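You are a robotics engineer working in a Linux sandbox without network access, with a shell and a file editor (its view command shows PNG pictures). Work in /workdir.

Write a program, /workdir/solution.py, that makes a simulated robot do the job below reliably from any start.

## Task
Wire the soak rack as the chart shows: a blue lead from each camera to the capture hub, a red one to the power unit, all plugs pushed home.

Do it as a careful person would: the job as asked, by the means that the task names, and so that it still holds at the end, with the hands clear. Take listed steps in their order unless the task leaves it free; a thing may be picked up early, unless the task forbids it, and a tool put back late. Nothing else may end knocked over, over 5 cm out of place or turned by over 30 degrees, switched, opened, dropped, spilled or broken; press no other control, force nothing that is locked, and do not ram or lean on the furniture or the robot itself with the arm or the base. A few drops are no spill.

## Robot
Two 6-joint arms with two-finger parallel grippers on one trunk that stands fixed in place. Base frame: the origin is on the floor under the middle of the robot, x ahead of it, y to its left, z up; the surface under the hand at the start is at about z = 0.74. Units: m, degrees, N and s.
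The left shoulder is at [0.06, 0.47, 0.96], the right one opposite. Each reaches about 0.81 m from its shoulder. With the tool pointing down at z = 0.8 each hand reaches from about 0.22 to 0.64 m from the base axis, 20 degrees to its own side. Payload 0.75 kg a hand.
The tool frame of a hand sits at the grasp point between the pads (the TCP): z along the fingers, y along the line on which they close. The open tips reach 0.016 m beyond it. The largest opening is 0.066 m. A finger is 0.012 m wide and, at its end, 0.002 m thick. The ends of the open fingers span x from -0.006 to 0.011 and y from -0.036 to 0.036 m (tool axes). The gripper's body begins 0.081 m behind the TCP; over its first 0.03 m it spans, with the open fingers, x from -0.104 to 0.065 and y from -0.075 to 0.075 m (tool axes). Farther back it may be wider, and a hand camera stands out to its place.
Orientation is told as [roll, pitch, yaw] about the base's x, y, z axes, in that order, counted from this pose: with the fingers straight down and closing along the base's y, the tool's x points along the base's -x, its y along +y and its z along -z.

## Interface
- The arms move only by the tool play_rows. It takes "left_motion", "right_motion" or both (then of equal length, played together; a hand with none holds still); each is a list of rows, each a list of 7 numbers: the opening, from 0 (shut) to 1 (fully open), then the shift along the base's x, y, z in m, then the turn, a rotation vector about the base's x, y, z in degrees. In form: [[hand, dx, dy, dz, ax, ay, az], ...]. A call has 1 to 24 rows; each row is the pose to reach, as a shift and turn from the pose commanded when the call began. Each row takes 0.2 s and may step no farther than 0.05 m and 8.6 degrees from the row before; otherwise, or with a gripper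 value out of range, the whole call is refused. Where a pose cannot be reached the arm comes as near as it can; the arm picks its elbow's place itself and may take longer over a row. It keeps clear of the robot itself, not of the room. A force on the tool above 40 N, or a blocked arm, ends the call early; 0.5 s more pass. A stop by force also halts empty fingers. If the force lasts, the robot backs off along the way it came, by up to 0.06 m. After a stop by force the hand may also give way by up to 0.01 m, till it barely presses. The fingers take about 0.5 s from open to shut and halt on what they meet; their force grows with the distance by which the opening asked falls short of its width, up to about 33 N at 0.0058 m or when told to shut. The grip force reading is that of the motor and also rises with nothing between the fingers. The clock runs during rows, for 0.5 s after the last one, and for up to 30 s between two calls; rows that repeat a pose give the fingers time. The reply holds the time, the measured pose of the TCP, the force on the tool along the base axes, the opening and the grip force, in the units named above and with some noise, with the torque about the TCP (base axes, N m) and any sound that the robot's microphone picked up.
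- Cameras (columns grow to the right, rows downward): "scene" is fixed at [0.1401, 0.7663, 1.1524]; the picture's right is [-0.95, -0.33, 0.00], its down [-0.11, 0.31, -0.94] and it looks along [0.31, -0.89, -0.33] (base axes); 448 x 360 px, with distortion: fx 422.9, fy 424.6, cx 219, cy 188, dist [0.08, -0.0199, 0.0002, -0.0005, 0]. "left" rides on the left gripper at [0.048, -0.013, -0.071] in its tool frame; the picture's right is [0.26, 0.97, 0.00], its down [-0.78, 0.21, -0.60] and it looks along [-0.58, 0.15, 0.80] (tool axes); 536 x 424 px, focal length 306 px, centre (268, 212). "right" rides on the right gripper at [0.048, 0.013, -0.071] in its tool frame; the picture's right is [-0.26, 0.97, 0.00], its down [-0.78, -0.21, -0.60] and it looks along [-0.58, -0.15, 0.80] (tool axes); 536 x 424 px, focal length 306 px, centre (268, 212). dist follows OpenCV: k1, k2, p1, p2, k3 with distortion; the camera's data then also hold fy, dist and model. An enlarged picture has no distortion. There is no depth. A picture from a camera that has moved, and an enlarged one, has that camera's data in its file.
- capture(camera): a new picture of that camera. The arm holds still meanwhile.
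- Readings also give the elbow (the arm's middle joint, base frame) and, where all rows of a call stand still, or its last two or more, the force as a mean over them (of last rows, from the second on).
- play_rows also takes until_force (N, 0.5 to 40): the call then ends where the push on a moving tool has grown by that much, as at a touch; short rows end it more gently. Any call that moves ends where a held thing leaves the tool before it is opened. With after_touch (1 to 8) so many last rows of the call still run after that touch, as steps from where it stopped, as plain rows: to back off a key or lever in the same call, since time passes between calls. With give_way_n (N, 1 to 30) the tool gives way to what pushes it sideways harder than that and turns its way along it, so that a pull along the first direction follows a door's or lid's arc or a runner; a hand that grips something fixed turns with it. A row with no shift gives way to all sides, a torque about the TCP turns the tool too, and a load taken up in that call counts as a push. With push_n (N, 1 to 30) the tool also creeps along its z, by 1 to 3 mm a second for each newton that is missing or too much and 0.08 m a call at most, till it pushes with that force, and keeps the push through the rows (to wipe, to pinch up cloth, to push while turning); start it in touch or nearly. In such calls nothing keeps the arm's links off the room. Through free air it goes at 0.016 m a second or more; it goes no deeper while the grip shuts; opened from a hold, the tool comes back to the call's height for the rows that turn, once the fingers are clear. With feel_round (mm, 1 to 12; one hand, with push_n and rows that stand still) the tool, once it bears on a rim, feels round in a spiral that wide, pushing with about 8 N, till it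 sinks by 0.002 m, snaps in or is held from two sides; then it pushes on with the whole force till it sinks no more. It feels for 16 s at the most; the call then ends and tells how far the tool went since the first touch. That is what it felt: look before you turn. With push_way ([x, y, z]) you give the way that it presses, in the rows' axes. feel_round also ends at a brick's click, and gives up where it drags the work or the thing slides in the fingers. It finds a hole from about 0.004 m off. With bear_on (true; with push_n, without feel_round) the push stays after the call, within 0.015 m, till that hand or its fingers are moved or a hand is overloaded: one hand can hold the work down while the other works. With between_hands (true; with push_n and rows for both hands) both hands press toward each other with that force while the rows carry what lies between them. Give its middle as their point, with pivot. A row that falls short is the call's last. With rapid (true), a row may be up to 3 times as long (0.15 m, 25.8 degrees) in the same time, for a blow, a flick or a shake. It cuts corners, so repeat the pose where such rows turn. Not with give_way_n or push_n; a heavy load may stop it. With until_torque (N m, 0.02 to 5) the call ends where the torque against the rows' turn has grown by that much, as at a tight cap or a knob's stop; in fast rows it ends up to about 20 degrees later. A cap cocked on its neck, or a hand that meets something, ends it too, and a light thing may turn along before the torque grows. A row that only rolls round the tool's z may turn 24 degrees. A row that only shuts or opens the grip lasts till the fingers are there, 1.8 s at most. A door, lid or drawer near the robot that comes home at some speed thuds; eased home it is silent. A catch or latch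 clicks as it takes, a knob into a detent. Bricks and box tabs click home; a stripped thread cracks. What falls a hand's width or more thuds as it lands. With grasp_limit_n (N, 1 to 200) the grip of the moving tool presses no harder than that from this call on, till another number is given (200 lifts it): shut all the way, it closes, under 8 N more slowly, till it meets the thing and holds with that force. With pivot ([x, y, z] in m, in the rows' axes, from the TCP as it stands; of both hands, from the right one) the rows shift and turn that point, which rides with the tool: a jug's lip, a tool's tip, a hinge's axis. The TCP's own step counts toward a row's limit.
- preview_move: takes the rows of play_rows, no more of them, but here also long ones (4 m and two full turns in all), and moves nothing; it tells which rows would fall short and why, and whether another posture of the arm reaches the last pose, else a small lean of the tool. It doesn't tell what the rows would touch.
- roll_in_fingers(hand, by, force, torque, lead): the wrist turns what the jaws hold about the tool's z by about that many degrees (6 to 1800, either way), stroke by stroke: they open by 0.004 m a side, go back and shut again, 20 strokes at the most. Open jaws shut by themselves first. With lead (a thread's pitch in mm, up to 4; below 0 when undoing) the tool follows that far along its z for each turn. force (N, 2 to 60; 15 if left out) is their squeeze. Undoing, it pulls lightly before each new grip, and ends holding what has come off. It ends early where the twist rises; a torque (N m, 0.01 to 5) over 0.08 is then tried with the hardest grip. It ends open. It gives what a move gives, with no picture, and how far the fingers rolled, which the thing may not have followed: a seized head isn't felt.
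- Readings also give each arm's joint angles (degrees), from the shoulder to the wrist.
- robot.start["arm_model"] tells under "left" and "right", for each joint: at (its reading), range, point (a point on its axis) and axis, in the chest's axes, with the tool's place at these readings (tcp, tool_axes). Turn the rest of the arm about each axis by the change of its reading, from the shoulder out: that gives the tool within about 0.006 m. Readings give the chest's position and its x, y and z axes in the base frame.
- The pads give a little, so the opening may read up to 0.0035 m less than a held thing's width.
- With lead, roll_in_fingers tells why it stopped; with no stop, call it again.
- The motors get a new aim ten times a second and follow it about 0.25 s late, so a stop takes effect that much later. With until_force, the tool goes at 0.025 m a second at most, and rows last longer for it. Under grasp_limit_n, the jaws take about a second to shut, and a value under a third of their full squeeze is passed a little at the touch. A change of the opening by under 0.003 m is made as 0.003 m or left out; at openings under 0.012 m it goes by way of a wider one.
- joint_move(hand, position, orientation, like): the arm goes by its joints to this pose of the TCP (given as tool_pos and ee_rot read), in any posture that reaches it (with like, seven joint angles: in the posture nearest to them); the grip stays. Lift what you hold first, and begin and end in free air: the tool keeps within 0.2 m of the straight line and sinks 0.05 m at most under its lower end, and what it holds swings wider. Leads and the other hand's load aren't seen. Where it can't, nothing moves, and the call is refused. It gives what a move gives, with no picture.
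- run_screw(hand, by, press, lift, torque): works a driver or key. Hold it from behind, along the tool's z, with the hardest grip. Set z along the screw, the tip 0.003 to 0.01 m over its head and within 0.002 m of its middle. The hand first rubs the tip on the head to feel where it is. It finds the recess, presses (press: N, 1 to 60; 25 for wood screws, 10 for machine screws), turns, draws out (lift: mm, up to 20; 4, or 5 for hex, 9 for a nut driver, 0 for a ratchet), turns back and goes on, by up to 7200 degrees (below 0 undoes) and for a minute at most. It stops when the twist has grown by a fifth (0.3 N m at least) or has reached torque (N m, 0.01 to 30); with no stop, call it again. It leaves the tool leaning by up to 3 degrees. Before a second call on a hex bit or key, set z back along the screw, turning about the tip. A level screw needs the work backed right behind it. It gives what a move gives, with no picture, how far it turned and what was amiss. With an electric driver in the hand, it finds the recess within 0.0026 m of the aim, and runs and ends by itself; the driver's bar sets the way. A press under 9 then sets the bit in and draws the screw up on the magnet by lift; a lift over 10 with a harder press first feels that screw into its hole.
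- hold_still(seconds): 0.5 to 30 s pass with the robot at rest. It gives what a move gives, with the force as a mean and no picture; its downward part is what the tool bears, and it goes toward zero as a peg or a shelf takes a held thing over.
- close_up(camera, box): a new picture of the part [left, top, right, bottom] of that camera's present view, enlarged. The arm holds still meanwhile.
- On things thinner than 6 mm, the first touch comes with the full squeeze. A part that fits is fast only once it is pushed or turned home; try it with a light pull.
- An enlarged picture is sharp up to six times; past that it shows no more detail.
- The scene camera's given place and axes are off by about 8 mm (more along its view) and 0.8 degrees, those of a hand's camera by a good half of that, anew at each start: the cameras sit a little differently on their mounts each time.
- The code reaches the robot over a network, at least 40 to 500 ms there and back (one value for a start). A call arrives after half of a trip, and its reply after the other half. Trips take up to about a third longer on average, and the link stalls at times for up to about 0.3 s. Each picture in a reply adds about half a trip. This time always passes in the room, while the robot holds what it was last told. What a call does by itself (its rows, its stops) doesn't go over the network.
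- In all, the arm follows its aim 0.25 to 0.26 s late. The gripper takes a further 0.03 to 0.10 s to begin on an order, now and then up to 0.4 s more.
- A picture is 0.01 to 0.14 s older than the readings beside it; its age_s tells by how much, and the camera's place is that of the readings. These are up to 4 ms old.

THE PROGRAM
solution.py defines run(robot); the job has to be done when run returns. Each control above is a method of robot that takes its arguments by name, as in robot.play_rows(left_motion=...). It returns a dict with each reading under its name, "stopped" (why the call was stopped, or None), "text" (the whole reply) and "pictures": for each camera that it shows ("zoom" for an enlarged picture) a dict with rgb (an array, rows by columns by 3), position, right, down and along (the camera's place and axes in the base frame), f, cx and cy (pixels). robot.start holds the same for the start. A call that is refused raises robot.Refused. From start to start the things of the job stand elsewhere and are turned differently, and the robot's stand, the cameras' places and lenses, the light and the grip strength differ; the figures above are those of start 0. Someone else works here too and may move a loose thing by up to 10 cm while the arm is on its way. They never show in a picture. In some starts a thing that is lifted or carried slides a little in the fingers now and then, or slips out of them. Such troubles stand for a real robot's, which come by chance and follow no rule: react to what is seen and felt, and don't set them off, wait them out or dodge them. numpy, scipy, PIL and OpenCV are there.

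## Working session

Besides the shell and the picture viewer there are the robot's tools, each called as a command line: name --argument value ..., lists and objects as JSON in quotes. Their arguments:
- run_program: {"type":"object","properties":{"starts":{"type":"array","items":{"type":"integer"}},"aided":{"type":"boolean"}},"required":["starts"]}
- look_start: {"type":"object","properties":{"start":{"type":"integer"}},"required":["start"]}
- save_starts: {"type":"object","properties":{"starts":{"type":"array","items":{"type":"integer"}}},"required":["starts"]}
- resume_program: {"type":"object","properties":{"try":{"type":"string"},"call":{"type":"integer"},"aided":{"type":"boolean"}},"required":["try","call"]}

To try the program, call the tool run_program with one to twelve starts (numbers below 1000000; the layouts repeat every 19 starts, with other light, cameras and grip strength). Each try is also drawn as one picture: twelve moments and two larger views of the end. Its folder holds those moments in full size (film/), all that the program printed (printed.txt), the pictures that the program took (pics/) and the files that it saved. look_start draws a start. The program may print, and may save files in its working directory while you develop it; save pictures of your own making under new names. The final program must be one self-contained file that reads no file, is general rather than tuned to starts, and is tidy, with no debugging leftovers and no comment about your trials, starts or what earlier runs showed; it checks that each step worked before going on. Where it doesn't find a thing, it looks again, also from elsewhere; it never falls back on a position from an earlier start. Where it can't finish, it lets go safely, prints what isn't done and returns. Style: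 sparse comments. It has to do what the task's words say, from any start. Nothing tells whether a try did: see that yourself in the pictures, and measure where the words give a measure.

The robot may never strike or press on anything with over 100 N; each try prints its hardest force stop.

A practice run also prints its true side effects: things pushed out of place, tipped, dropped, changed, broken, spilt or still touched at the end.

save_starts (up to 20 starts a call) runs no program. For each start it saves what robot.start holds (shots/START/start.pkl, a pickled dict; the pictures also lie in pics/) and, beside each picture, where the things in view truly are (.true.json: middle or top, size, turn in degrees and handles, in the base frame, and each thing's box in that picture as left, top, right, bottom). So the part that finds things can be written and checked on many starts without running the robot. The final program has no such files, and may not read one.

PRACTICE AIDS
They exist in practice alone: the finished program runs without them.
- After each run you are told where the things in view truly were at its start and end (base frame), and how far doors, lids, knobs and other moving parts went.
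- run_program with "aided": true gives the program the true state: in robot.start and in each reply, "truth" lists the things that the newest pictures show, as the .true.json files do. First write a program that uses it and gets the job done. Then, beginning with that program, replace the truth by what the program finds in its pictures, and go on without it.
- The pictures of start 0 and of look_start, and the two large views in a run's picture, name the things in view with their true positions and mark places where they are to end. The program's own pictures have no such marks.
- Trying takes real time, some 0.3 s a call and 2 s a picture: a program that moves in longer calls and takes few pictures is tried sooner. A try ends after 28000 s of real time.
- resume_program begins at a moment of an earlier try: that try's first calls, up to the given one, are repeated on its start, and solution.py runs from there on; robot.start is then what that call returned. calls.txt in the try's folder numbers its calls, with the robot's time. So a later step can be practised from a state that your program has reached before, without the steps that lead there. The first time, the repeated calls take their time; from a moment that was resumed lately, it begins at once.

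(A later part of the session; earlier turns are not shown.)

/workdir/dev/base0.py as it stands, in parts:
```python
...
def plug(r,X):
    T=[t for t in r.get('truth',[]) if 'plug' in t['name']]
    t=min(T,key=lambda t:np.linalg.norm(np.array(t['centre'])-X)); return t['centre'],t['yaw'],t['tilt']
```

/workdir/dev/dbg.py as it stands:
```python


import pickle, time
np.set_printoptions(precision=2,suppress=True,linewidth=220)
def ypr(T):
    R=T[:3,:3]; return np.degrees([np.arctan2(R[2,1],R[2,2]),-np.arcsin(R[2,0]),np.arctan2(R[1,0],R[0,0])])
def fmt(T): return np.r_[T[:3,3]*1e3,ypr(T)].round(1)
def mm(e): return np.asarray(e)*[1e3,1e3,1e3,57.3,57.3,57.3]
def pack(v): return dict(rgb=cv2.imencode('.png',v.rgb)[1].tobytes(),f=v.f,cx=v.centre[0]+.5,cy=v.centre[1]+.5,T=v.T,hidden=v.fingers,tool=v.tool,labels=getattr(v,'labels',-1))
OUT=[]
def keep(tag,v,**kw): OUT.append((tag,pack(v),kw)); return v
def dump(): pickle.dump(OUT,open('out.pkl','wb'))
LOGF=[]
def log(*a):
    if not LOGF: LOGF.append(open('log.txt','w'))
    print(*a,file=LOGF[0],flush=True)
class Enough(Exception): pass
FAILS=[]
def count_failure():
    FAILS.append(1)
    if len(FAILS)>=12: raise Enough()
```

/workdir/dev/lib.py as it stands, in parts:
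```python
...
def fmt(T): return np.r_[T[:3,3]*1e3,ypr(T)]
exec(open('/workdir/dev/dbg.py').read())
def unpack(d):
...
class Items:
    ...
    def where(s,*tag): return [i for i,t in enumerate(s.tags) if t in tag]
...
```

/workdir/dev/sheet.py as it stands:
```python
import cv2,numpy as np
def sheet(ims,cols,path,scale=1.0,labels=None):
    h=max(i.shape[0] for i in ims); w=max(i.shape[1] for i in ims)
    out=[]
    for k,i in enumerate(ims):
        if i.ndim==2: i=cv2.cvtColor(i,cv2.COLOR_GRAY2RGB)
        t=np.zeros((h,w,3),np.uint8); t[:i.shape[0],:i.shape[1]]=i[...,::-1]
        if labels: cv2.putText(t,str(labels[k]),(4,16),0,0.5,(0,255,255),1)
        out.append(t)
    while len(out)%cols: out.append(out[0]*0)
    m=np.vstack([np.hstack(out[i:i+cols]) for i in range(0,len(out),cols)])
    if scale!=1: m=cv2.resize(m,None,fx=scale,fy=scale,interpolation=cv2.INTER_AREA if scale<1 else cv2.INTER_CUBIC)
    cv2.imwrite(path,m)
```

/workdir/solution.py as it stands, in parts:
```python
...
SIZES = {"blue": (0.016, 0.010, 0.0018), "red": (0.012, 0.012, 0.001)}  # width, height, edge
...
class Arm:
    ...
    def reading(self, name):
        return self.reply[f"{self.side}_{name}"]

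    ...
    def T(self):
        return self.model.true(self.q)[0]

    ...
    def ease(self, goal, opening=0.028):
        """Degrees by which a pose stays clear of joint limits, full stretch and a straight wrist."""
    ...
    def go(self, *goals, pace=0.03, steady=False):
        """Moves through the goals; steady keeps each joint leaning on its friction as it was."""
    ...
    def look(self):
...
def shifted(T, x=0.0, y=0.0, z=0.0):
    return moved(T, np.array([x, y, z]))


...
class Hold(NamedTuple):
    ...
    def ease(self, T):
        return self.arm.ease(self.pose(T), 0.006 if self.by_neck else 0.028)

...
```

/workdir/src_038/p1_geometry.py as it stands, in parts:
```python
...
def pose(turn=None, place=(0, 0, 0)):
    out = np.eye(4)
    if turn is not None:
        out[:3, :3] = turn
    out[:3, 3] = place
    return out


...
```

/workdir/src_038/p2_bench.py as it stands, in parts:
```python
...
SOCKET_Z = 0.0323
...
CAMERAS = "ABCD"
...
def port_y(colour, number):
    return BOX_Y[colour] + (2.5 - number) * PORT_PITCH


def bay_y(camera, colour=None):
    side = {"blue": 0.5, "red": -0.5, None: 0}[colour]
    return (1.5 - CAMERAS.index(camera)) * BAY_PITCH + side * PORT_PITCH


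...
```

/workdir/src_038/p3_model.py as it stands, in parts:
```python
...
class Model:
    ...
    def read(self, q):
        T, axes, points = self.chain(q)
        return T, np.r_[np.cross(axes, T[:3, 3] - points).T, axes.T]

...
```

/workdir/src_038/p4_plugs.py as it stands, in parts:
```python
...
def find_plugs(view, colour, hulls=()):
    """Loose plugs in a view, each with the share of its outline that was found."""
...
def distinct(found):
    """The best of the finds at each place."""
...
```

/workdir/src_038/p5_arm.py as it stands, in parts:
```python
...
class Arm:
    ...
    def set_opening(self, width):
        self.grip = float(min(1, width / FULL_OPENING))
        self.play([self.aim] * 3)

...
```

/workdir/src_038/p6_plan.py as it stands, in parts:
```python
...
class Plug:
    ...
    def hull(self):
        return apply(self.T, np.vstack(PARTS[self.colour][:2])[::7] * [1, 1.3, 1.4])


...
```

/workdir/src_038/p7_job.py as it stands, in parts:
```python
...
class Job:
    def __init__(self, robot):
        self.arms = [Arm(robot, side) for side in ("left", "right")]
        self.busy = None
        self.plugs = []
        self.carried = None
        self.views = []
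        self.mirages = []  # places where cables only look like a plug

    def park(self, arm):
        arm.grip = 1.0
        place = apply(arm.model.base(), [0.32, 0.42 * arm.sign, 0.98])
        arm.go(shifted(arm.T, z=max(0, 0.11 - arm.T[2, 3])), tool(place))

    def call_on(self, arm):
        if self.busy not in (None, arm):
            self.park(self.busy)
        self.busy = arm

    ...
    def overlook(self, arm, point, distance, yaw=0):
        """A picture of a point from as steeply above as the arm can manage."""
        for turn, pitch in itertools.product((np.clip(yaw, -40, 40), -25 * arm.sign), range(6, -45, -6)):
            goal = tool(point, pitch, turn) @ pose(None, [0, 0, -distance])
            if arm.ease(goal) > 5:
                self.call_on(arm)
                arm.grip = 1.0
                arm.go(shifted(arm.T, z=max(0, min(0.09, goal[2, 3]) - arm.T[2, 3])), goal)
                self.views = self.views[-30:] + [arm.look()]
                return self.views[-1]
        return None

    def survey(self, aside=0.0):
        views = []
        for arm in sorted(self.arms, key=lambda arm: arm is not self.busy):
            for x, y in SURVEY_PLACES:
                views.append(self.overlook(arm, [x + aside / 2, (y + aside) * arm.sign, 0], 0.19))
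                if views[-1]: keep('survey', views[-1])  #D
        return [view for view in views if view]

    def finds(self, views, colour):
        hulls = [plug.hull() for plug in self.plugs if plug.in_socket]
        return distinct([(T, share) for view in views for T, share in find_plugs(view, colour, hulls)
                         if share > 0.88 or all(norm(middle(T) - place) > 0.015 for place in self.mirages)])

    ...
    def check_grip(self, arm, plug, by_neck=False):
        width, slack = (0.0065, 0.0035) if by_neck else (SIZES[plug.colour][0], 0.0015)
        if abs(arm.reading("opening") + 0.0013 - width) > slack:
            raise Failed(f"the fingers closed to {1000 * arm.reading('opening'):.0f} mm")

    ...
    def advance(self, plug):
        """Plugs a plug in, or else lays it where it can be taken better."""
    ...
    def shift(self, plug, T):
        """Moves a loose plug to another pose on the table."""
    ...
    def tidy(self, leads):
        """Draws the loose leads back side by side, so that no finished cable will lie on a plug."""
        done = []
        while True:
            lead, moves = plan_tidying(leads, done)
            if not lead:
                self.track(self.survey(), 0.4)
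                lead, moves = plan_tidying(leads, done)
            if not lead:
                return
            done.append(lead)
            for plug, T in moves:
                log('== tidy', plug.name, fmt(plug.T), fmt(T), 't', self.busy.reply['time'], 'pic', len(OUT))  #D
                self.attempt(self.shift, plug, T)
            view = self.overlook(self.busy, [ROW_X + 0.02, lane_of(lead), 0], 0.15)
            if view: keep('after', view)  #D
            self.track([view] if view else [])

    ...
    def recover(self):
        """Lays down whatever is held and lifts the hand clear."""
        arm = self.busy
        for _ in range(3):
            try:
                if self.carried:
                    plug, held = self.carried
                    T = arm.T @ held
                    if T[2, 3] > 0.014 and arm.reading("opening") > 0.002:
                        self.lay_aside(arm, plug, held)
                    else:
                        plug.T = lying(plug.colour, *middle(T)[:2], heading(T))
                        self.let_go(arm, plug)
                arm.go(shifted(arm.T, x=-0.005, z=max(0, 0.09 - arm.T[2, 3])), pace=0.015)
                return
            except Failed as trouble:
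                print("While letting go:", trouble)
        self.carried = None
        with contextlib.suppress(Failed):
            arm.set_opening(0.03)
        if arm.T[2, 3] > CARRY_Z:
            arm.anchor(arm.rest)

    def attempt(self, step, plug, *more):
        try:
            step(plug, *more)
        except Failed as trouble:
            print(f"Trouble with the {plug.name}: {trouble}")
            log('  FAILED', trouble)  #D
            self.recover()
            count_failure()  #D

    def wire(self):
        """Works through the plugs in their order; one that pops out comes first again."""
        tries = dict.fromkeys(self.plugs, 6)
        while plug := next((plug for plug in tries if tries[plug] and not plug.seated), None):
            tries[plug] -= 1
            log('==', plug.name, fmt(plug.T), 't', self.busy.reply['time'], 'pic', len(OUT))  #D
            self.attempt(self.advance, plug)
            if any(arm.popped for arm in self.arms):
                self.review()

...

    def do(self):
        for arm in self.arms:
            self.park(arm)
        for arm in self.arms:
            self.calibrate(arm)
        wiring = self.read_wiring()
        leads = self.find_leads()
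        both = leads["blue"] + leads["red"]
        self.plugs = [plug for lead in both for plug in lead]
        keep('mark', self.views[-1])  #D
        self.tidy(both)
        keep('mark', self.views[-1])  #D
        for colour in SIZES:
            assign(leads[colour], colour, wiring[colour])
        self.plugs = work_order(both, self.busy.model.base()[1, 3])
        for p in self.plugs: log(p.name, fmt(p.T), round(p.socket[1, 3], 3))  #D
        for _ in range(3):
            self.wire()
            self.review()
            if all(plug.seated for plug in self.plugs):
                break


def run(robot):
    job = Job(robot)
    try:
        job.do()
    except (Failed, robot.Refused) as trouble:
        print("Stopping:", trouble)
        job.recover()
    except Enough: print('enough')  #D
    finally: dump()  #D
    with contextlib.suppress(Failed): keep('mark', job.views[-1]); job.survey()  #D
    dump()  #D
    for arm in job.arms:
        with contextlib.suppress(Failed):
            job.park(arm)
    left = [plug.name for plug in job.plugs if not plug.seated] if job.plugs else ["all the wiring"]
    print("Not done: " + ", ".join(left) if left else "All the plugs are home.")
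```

View /workdir/v/a.png

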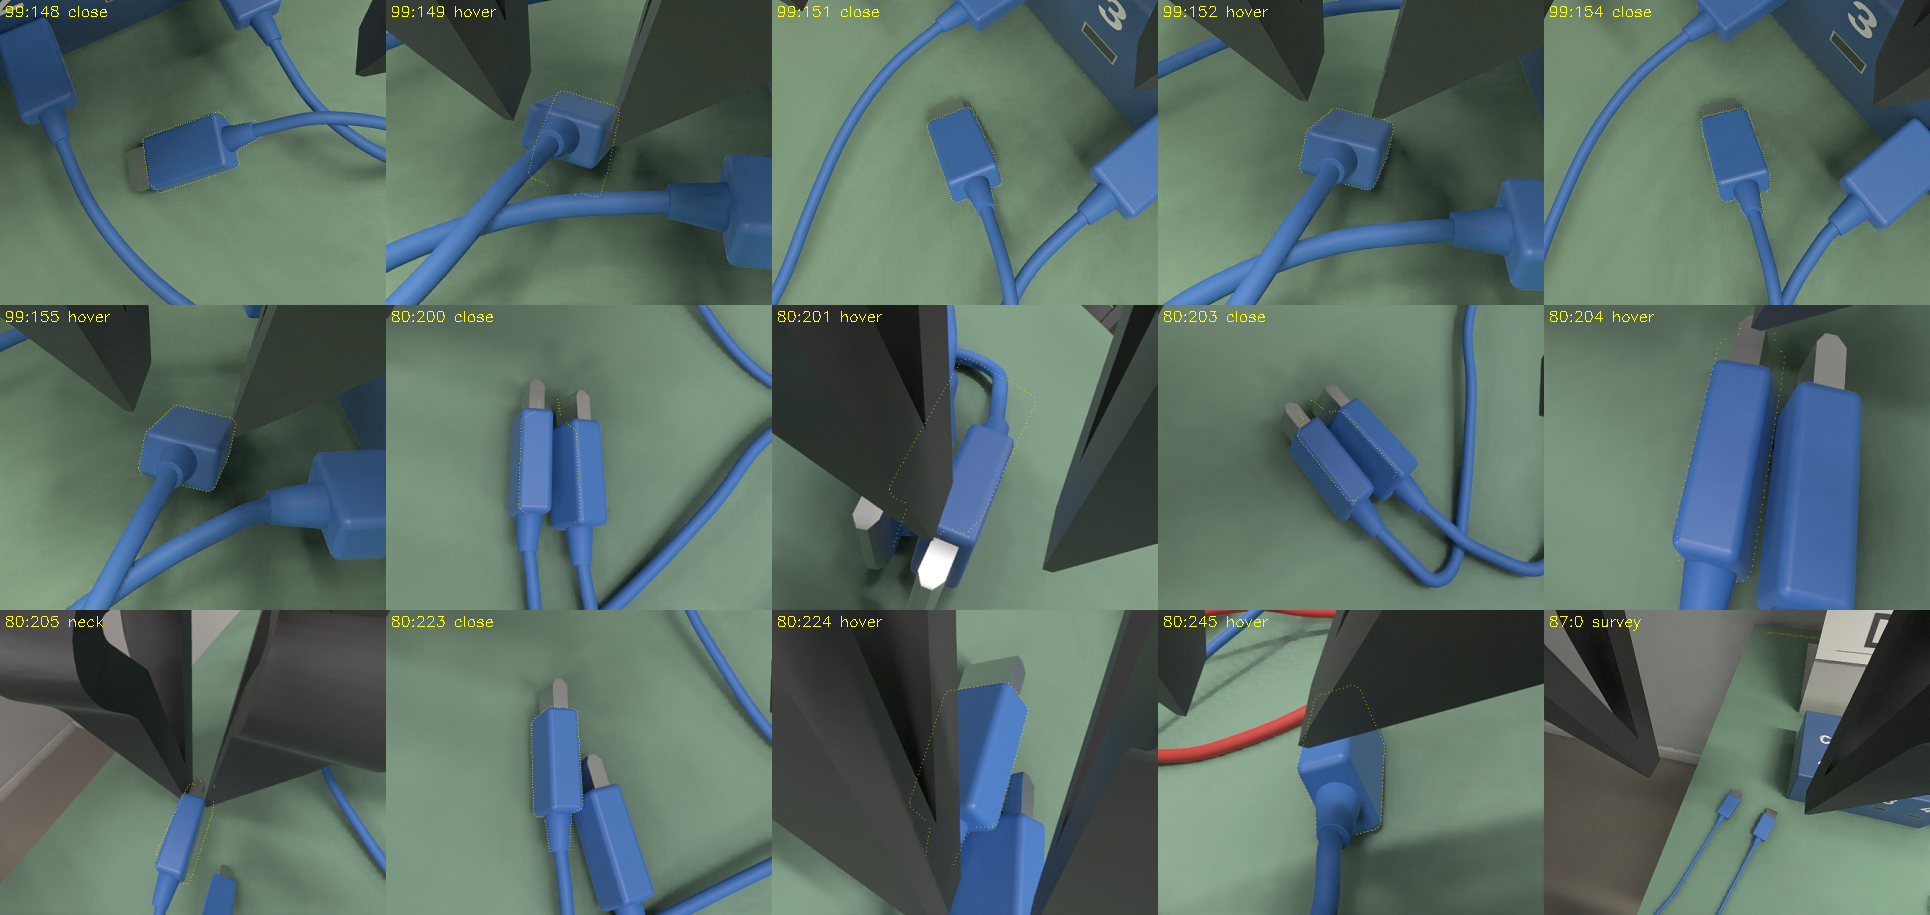

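```bash
cd /workdir/runs; python3 - <<'E'
import glob,re,collections
rows=[]
for f in sorted(glob.glob('0[23]*/log.txt')):
    along=None
    L=open(f).read().splitlines()
    for i,l in enumerate(L):
        m=re.match(r'  grip (-?\d+) (\d+)',l)
        if m: along=int(m[1])
        m=re.match(r'  closed (\S+)',l)
        if m and along is not None and along<-30: rows.append((float(m[1]),along,f[:14],i))
rows.sort()
print(len(rows))
for r in rows:
    if r[0]<0.0034: print(r)
h=collections.Counter(round(r[0]*1000) for r in rows); print(sorted(h.items()))
E
grep -h "closed 0.000\|closed -\|closed 0.0$" */log.txt | sort | uniq -c
```

```text
82
(0.0, -45, '038_start80/lo', 598)
(0.0, -44, '032_start64/lo', 461)
(0.0, -42, '020_start8/log', 11)
(0.0, -42, '028_start42/lo', 554)
(0.0, -40, '028_start42/lo', 544)
(0.0005, -40, '038_start46/lo', 522)
(0.0013, -37, '038_start80/lo', 620)
(0.0014, -37, '031_start48/lo', 413)
(0.0014, -37, '031_start48/lo', 611)
(0.0014, -37, '038_start99/lo', 399)
(0.0014, -37, '038_start99/lo', 409)
(0.0018, -45, '028_start103/l', 67)
(0.0018, -39, '032_start61/lo', 536)
(0.0021, -45, '038_start80/lo', 611)
(0.0023, -45, '021_start23/lo', 521)
(0.0023, -45, '024_start23/lo', 510)
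(0.0023, -45, '038_start99/lo', 575)
(0.0024, -45, '031_start55/lo', 352)
(0.0024, -45, '037_start61/lo', 524)
(0.0024, -45, '038_start80/lo', 564)
(0.0025, -45, '028_start42/lo', 532)
(0.0027, -45, '031_start48/lo', 446)
[(0, 6), (1, 5), (2, 10), (3, 1), (4, 15), (5, 38), (6, 2), (7, 1), (8, 3), (10, 1)]
      5   closed 0.0
      1   closed 0.0005
```

```bash
cd /workdir; python3 - <<'E'
import re
p='src/p7_job.py'; s=open(p).read()
def rep(a,b):
    global s
    assert s.count(a)==1,(s.count(a),a)
    s=s.replace(a,b)
rep('''        width, slack = (0.0065, 0.0035) if by_neck else (SIZES[plug.colour][0], 0.0015)
        if abs(arm.reading("opening") + 0.0013 - width) > slack:
''','''        width = SIZES[plug.colour][0]
        least, most = (0.001, 0.0087) if by_neck else (width - 0.0028, width + 0.0002)
        if not least <= arm.reading("opening") <= most:
''')
rep('''            if arm.ease(goal) > 5:
                self.call_on(arm)
                arm.grip = 1.0
                arm.go(shifted(arm.T, z=max(0, min(0.09, goal[2, 3]) - arm.T[2, 3])), goal)
                self.views = self.views[-30:] + [arm.look()]
                return self.views[-1]
        return None
''','''            if arm.ease(goal) > 5:
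                with self.trying("way to a view"):
                    self.call_on(arm)
                    arm.grip = 1.0
                    arm.go(shifted(arm.T, z=max(0, min(0.09, goal[2, 3]) - arm.T[2, 3])), goal)
                    self.views = self.views[-30:] + [arm.look()]
                    return self.views[-1]
                break
        return None
''')
rep('''                self.attempt(self.shift, plug, T)
''','''                with self.trying(plug.name):
                    self.shift(plug, T)
''')
rep('''            self.attempt(self.advance, plug)
''','''            with self.trying(plug.name):
                self.advance(plug)
''')
rep('''    def attempt(self, step, plug, *more):
        try:
            step(plug, *more)
        except Failed as trouble:
            print(f"Trouble with the {plug.name}: {trouble}")
            log('  FAILED', trouble)  #D
''','''    @contextlib.contextmanager
    def trying(self, task):
        """Whatever goes wrong within, the hand ends empty and clear, and the job goes on."""
        try:
            yield
        except Exception as trouble:
            print(f"Trouble with the {task}: {trouble}")
            log('  FAILED', repr(trouble), '' if isinstance(trouble, Failed) else traceback.format_exc())  #D
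''')
rep('''            except Failed as trouble:
                print("While letting go:", trouble)
''','''            except Exception as trouble:
                print("While letting go:", trouble)
''')
rep('''    try:
        job.do()
    except (Failed, robot.Refused) as trouble:
        print("Stopping:", trouble)
        job.recover()
    except Enough: print('enough')  #D
    finally: dump()  #D
    with contextlib.suppress(Failed): keep('mark', job.views[-1]); job.survey()  #D
    dump()  #D
    for arm in job.arms:
        with contextlib.suppress(Failed):
            job.park(arm)
''','''    with job.trying("job"):
        ENOUGH.__enter__()  #D
        with ENOUGH: job.do()  #D
        if False:  #D
            pass  #D
    keep('mark', job.views[-1]); job.survey()  #D
    dump()  #D
    for arm in job.arms:
        with contextlib.suppress(Failed):
            job.park(arm)
''')
rep('''        ENOUGH.__enter__()  #D
        with ENOUGH: job.do()  #D
        if False:  #D
            pass  #D
''','''        job.do()
''')
rep('''            self.recover()
            count_failure()  #D
''','''            self.recover()
''')
open(p,'w').write(s)
d=open('dev/dbg.py').read()
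d=d[:d.index('class Enough')].replace('import pickle, time','import pickle, time, traceback')
open('dev/dbg.py','w').write(d)
E
cat > clean.sh <<'E'
#!/bin/sh
cd /workdir; cat src/p*.py | grep -v '#D$' > solution.py; python3 -c "import ast;ast.parse(open('solution.py').read())"
E
chmod +x clean.sh; ./clean.sh; wc solution.py; python3 -m pyflakes solution.py 2>&1 | head; grep -nE "\blog\(|keep\(|fmt\(|dump|OUT\b|open\(" solution.py; awk 'length>112' solution.py | wc -l;  awk '{print length}' solution.py | sort -n | tail -3; tail -22 solution.py; ls runs/038_start99 runs/038_start99/film; cat runs/038_start99/printed.txt
```

```text
 1810 10295 83355 solution.py
python3.13: No module named pyflakes
536:        light = np.log(rgb.sum(2) + 20)
0
111
111
112
        both = leads["blue"] + leads["red"]
        self.plugs = [plug for lead in both for plug in lead]
        self.tidy(both)
        for colour in SIZES:
            assign(leads[colour], colour, wiring[colour])
        self.plugs = work_order(both, self.busy.model.base()[1, 3])
        for _ in range(3):
            self.wire()
            self.review()
            if all(plug.seated for plug in self.plugs):
                break


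def run(robot):
    job = Job(robot)
    with job.trying("job"):
        job.do()
    for arm in job.arms:
        with contextlib.suppress(Failed):
            job.park(arm)
    left = [plug.name for plug in job.plugs if not plug.seated] if job.plugs else ["all the wiring"]
    print("Not done: " + ", ".join(left) if left else "All the plugs are home.")
runs/038_start99:
calls.txt
film
film.png
items
log.txt
pics
printed.txt
solution.py

runs/038_start99/film:
00_0s.png
01_75s.png
02_138s.png
03_275s.png
04_537s.png
05_741s.png
06_1021s.png
07_1258s.png
08_1720s.png
09_2351s.png
10_2607s.png
11_2904s.png
Trouble with the blue plug for camera C: it is no longer where it was
Trouble with the blue plug for camera C: the fingers closed to 1 mm
Trouble with the blue plug for camera C: the fingers closed to 1 mm
All the plugs are home.
```

```bash
cd /workdir; python3 - <<'E'
import ast,re,collections
s=open('solution.py').read(); t=ast.parse(s)
names=collections.Counter(re.findall(r'[A-Za-z_]\w*',s))
for n in ast.walk(t):
    if isinstance(n,(ast.FunctionDef,ast.ClassDef)) and names[n.name]<2: print('unused def',n.name)
    if isinstance(n,ast.FunctionDef):
        used={m.id for m in ast.walk(n) if isinstance(m,ast.Name) and isinstance(m.ctx,ast.Load)}
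        st={m.id for m in ast.walk(n) if isinstance(m,ast.Name) and isinstance(m.ctx,ast.Store)}|{a.arg for a in n.args.args}
        u=st-used-{'_','self'}
        if u: print(n.name,'unused',u)
for n in t.body:
    if isinstance(n,ast.Assign):
        for m in ast.walk(n.targets[0]):
            if isinstance(m,ast.Name) and names[m.id]<2: print('unused const',m.id)
# undefined globals
import builtins,symtable
g={x.get_name() for x in symtable.symtable(s,'s','exec').get_symbols() if x.is_assigned() or x.is_imported() or x.is_namespace()}
def walk(tb):
    for x in tb.get_symbols():
        if x.is_global() and x.is_referenced() and x.get_name() not in g and not hasattr(builtins,x.get_name()): print('undefined',tb.get_name(),x.get_name())
    for c in tb.get_children(): walk(c)
walk(symtable.symtable(s,'s','exec'))
E
python3 -c "import solution"; grep -n "#" solution.py
```

```text
unused def run
undefined top name
undefined top height
undefined top e
19:# Geometry
127:# The bench and its labels
314:# Arm model
317:# Unknowns: joint offsets, camera mount, the bench's pose, sag of the joints, link lengths.
468:# Plugs. A plug's frame sits where the metal leaves the body, with x along the metal.
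470:SIZES = {"blue": (0.016, 0.010, 0.0018), "red": (0.012, 0.012, 0.001)}  # width, height, edge
710:        if colour == "blue" and max(share for _, share in fits) < 0.8:  # it may stand on its edge
731:# The chart
763:# Moving an arm
962:                             for side in (-self.sign, self.sign)]  # the nearer one first
975:# Planning
981:ROW_X = -0.184  # where plugs wait, behind the bows of the finished cables
1317:# The job
1326:# Aims at a socket, in mm outward and up: a pushing hand drifts toward the robot's middle.
1328:# Steps of a push in N, each with the share of the joints' friction that is added to it.
1339:        self.mirages = []  # places where cables only look like a plug
1354:    # Looking
1422:                views = []  # a plug has been moved between two pictures
1499:    # Handling
1523:        if room < 0 and not hold.by_neck:  # a fingertip has to stay above a cable
1553:            held = self.measure(arm, plug, held, 0.65)  # a finished cable may be caught with it
1626:        with contextlib.suppress(Failed):  # at the robot's force limit the plug is home or on the rim
1631:            if arm.snapped and felt < 26:  # the catch takes a little before the end
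```

```bash
cd /workdir; python3 - <<'E'
p='src/p7_job.py'; s=open(p).read()
def rep(a,b):
    global s
    assert s.count(a)==1,(s.count(a),a)
    s=s.replace(a,b)
rep("        self.busy = None\n","        self.busy = self.arms[0]\n")
rep("        if self.busy not in (None, arm):\n","        if self.busy is not arm:\n")
rep('''        with contextlib.suppress(Failed):
            arm.set_opening(0.03)''','''        with contextlib.suppress(Failed, arm.robot.Refused):
            arm.set_opening(0.03)''')
rep('''        with contextlib.suppress(Failed):
            job.park(arm)''','''        with contextlib.suppress(Failed, robot.Refused):
            job.park(arm)''')
open(p,'w').write(s)
E
./clean.sh; python3 -c "import solution"; ls runs/038_start99/pics | tail -8; ls runs/038_start99/pics | wc -l; python3 -c "
from PIL import Image; print(Image.open('runs/038_start99/film.png').size)"
```

```text
992_right.json
992_right.png
994_right.json
994_right.png
996_right.json
996_right.png
998_right.json
998_right.png
902
(1280, 1000)
```

View /workdir/runs/038_start99/film.png

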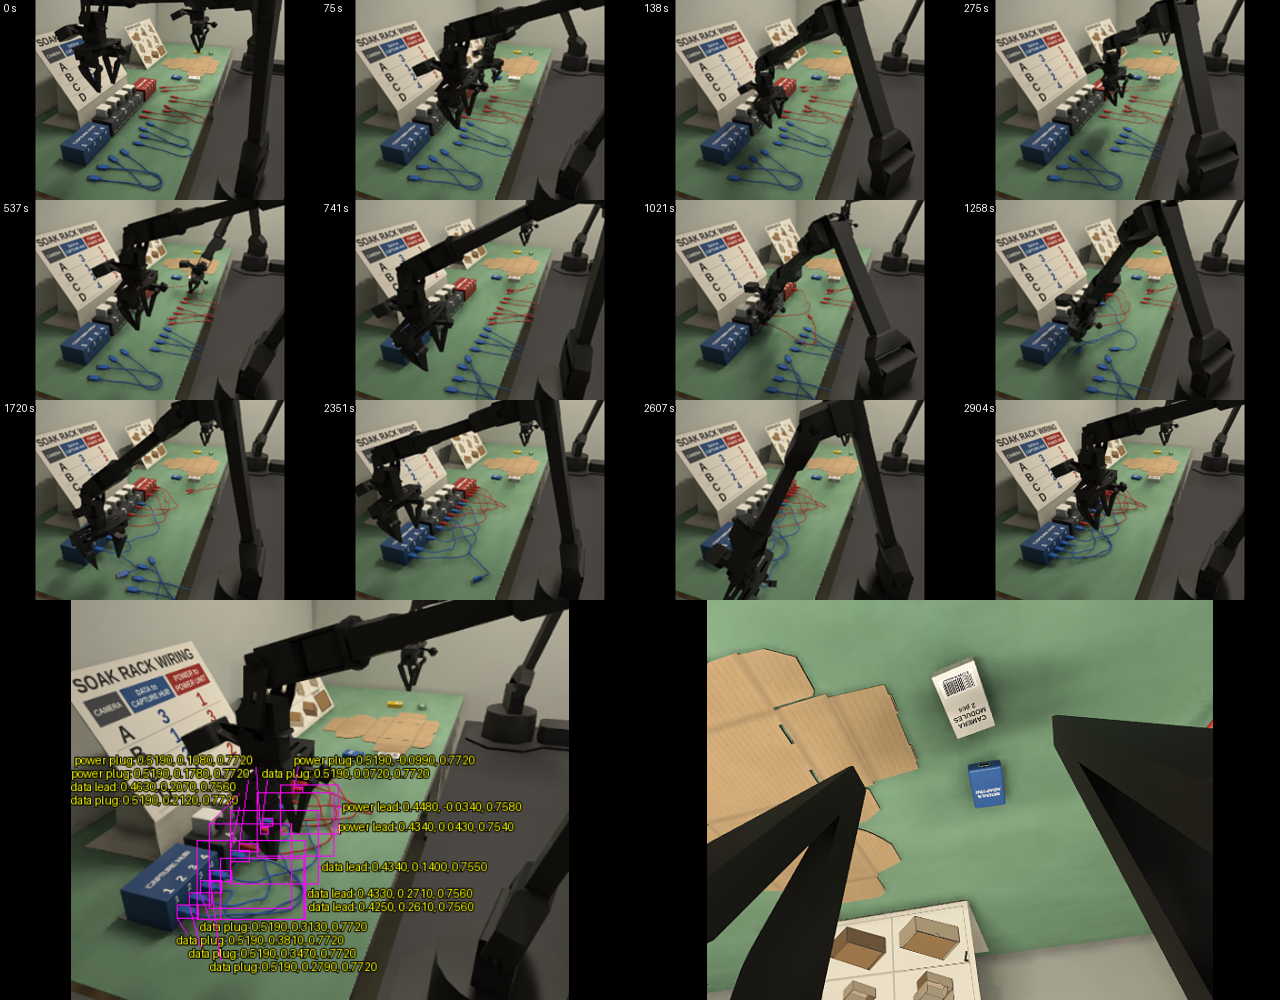

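View /workdir/start0/pics/000_right.png

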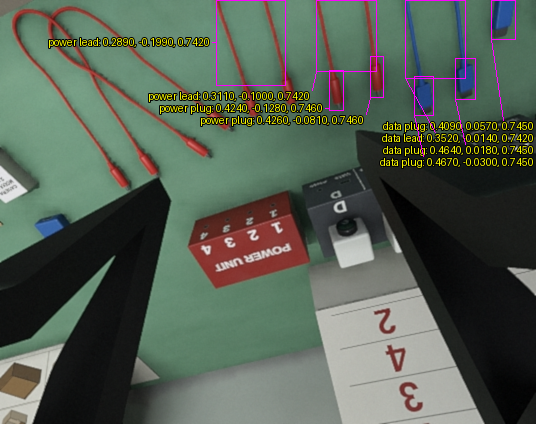

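```bash
cd /workdir; cat dev/mos.py; sed -n 1,60p dev/lib.py; tail -5 runs/038_start99/calls.txt; cat runs/038_start99/pics/998_right.json; ls shots | head -50 | tr '\n' ' '
```

```text
from lib import *
def mosaic(views,z=0.004):
    acc=np.zeros((*PLAN_SIZE[::-1],3),np.float32); best=np.zeros(PLAN_SIZE[::-1],np.float32)
    for v in views:
        fr=cv2.erode(unhidden(v,v.fingers),np.ones((7,7))); fr[:2]=fr[-2:]=0; fr[:,:2]=fr[:,-2:]=0
        X,Y=np.mgrid[:PLAN_SIZE[1],:PLAN_SIZE[0]]*-0.001+PLAN_CORNER[:,None,None]
        d=np.sqrt((X-v.T[0,3])**2+(Y-v.T[1,3])**2+v.T[2,3]**2)
        w=(plan_view(v,fr,z)>0.99)*(v.T[2,3]/d)**3
        im=plan_view(v,v.rgb,z).astype(np.float32); m=w>best; acc[m]=im[m]; best=np.maximum(best,w)
    return (255*(acc/255)**0.8).astype(np.uint8)
if __name__=='__main__':
    ims=[];lab=[]
    for run in sys.argv[1:]:
        O=Items(run); S=O.where('survey')
        for sel in (S[:8],S[-8:]):
            ims.append(mosaic([O[i][1] for i in sel])[:360,100:1060]); lab.append(run)
    sheet(ims,2,'/workdir/v/a.png',1,lab)
import sys,glob,pickle,time
sys.path.insert(0,'/workdir/dev')
from sheet import sheet
import numpy as np
np.set_printoptions(precision=2,suppress=True,linewidth=200)
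for _f in sorted(glob.glob('/workdir/src/p*.py')): exec(compile(open(_f).read(),_f,'exec'))
def draw(v,colour,T,im=None,col=(255,255,0)):
    im=v.rgb.copy() if im is None else im
    p,n=outline(v,colour,T)
    for x,y in v.project(p):
        if 0<=x<im.shape[1]-1 and 0<=y<im.shape[0]-1: im[int(round(y)),int(round(x))]=col
    return im
def ypr(T):
    R=T[:3,:3]; return np.degrees([np.arctan2(R[2,1],R[2,2]),-np.arcsin(R[2,0]),np.arctan2(R[1,0],R[0,0])])
def fmt(T): return np.r_[T[:3,3]*1e3,ypr(T)]
exec(open('/workdir/dev/dbg.py').read())
def unpack(d):
    v=View(d,d['T']); v.hidden=v.fingers=d['hidden']; v.tool=d.get('tool'); v.labels=d['labels']; return v
def load(run): return [(t,unpack(d),kw) for t,d,kw in pickle.load(open(f'/workdir/runs/{run}/out.pkl','rb'))]
class Items:
    def __init__(s,run):
        s.files=sorted(glob.glob(f'/workdir/runs/{run}/items/*.pkl')); s.all=None
        if s.files: s.tags=[f.rsplit('_',1)[1][:-4] for f in s.files]
        else: s.all=pickle.load(open(f'/workdir/runs/{run}/out.pkl','rb')); s.tags=[o[0].split()[0] for o in s.all]
    def __len__(s): return len(s.tags)
    def __getitem__(s,i):
        t,d,kw=s.all[i] if s.all else pickle.load(open(s.files[i],'rb'))
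        if isinstance(d['rgb'],bytes): d=dict(d,rgb=cv2.imdecode(np.frombuffer(d['rgb'],np.uint8),1))
        return t,unpack(d),kw
    def where(s,*tag): return [i for i,t in enumerate(s.tags) if t in tag]
OLDF=np.array([[x, y, z] for z, xs, ys in ((0.0175, (-0.004, 0.011), (-0.001, 0.005)),(-0.062, (-0.028, 0.034), (-0.002, 0.045))) for x in xs for y in ys])
def old_tool(v):
    a,b=v.hidden; op=norm(a[0]-b[0])+0.002
    f=OLDF+[0,op/2,0]; P=np.vstack([f,f*[1,-1,1]]); Q=np.vstack([a,b])
    U,S,Vt=np.linalg.svd((Q-Q.mean(0)).T@(P-P.mean(0))); R=U@np.diag([1,1,np.linalg.det(U@Vt)])@Vt
    return pose(R,Q.mean(0)-R@P.mean(0)),op
TIGHT=np.array([[x, y, z] for z, xs, ys in ((0.0168, (-0.0035, 0.0095), (0.0, 0.0035)),(-0.055, (-0.017, 0.021), (0.006, 0.033))) for x in xs for y in ys])
def upgrade(v):
    T,op=old_tool(v); v.tool=T; s=np.sign((inverse(T)@v.T)[1,3])
    v.fingers=[apply(T,(TIGHT+[0,op/2,0])*[1,k,1]) for k in (s,-s)]; v.opening=op; v.side=s
    return v
1521 2894.9 s capture
1522 2898.0 s play_rows
1523 2898.4 s capture
1524 2902.3 s play_rows
1525 2903.8 s play_rows
{"position": [0.3655, -0.022, 0.9957], "right": [0.2879, 0.9564, 0.0485], "down": [0.6844, -0.2409, 0.6882], "along": [0.6699, -0.1649, -0.7239], "f": 306.5, "cx": 268.0, "cy": 212.0, "age_s": 0.092}0 1 10 100 101 102 103 104 11 12 13 14 15 16 17 18 19 2 20 21 22 23 24 25 26 27 28 29 3 30 31 32 33 34 39 4 41 43 5 6 61 62 7 70 8 81 9 
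```

```bash
cd /workdir/dev; cat > t55.py <<'E'
from lib import *
hulls=[]
for c in SIZES:
    for y in [port_y(c,n) for n in range(1,5)]+[bay_y(k,c) for k in CAMERAS]:
        hulls.append(Plug(c,pose(None,[0,y,SOCKET_Z])).hull())
for run in sys.argv[1:]:
    O=Items(run); S=O.where('survey'); V=[O[i][1] for i in S[-12:]]
    print(run,{c:[round(float(s),2) for _,s in distinct([f for v in V for f in find_plugs(v,c,hulls)])] for c in SIZES},flush=True)
E
python3 t55.py $(cd ../runs; ls -d 038_* 037_*)
```

```text
037_start46 {'blue': [0.73], 'red': []}
037_start61 {'blue': [0.53], 'red': []}
037_start70 {'blue': [0.62, 0.52], 'red': [0.54]}
037_start71 {'blue': [], 'red': []}
037_start72 {'blue': [], 'red': []}
037_start73 {'blue': [0.59, 0.51], 'red': []}
037_start74 {'blue': [], 'red': []}
037_start75 {'blue': [], 'red': []}
037_start76 {'blue': [0.51], 'red': []}
037_start77 {'blue': [0.72], 'red': []}
037_start78 {'blue': [0.62, 0.51], 'red': []}
037_start79 {'blue': [0.67], 'red': [0.67]}
038_start46 {'blue': [0.57], 'red': []}
038_start80 {'blue': [0.58], 'red': []}
038_start82 {'blue': [0.71, 0.54], 'red': []}
038_start83 {'blue': [0.69], 'red': []}
038_start84 {'blue': [0.68], 'red': [0.59, 0.57, 0.51]}
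038_start85 {'blue': [0.62], 'red': []}
038_start86 {'blue': [], 'red': []}
038_start87 {'blue': [0.51], 'red': [0.55]}
038_start88 {'blue': [0.62, 0.53], 'red': []}
038_start89 {'blue': [0.59, 0.56], 'red': []}
038_start97 {'blue': [0.62], 'red': [0.56]}
038_start99 {'blue': [0.67, 0.67], 'red': [0.63]}
```

```bash
cd /workdir; python3 - <<'E'
p='src/p7_job.py'; s=open(p).read()
def rep(a,b):
    global s
    assert s.count(a)==1,(s.count(a),a)
    s=s.replace(a,b)
rep('''    def do(self):
''','''    def any_loose(self):
        views = self.survey()
        return any(share > 0.85 for colour in SIZES for _, share in self.finds(views, colour))

    def do(self):
''')
rep('''            if all(plug.seated for plug in self.plugs):
                break
''','''            self.undone = [plug.name for plug in self.plugs if not plug.seated]
            if not self.undone and self.any_loose():
                self.undone = ["a plug that still lies on the table"]
            if not self.undone:
                break
''')
rep('''        self.carried = None
        self.views = []
''','''        self.undone = ["the wiring"]
        self.carried = None
        self.views = []
''')
rep('''    keep('mark', job.views[-1]); job.survey()  #D
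''','''    if job.undone: job.survey()  #D
''')
rep('''    left = [plug.name for plug in job.plugs if not plug.seated] if job.plugs else ["all the wiring"]
    print("Not done: " + ", ".join(left) if left else "All the plugs are home.")''','''    print("Not done: " + ", ".join(job.undone) if job.undone else "All the plugs are home.")''')
open(p,'w').write(s)
E
./clean.sh; python3 -c "import solution"; tail -48 solution.py; cp -r src src_039; cp solution.py solution_039.py
```

```text
                self.advance(plug)
            if any(arm.popped for arm in self.arms):
                self.review()

    def review(self):
        """Looks at every plug that has been pushed home."""
        for arm in self.arms:
            arm.popped = False
        for plug in sorted(self.plugs, key=lambda plug: plug.socket[1, 3] * self.busy.sign, reverse=True):
            arm = self.nearest(plug.socket)
            if plug.seated and self.overlook(arm, middle(plug.socket), 0.08):
                plug.seated = self.is_home(arm, plug)

    def any_loose(self):
        views = self.survey()
        return any(share > 0.85 for colour in SIZES for _, share in self.finds(views, colour))

    def do(self):
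        for arm in self.arms:
            self.park(arm)
        for arm in self.arms:
            self.calibrate(arm)
        wiring = self.read_wiring()
        leads = self.find_leads()
        both = leads["blue"] + leads["red"]
        self.plugs = [plug for lead in both for plug in lead]
        self.tidy(both)
        for colour in SIZES:
            assign(leads[colour], colour, wiring[colour])
        self.plugs = work_order(both, self.busy.model.base()[1, 3])
        for _ in range(3):
            self.wire()
            self.review()
            self.undone = [plug.name for plug in self.plugs if not plug.seated]
            if not self.undone and self.any_loose():
                self.undone = ["a plug that still lies on the table"]
            if not self.undone:
                break


def run(robot):
    job = Job(robot)
    with job.trying("job"):
        job.do()
    for arm in job.arms:
        with contextlib.suppress(Failed, robot.Refused):
            job.park(arm)
    print("Not done: " + ", ".join(job.undone) if job.undone else "All the plugs are home.")
```

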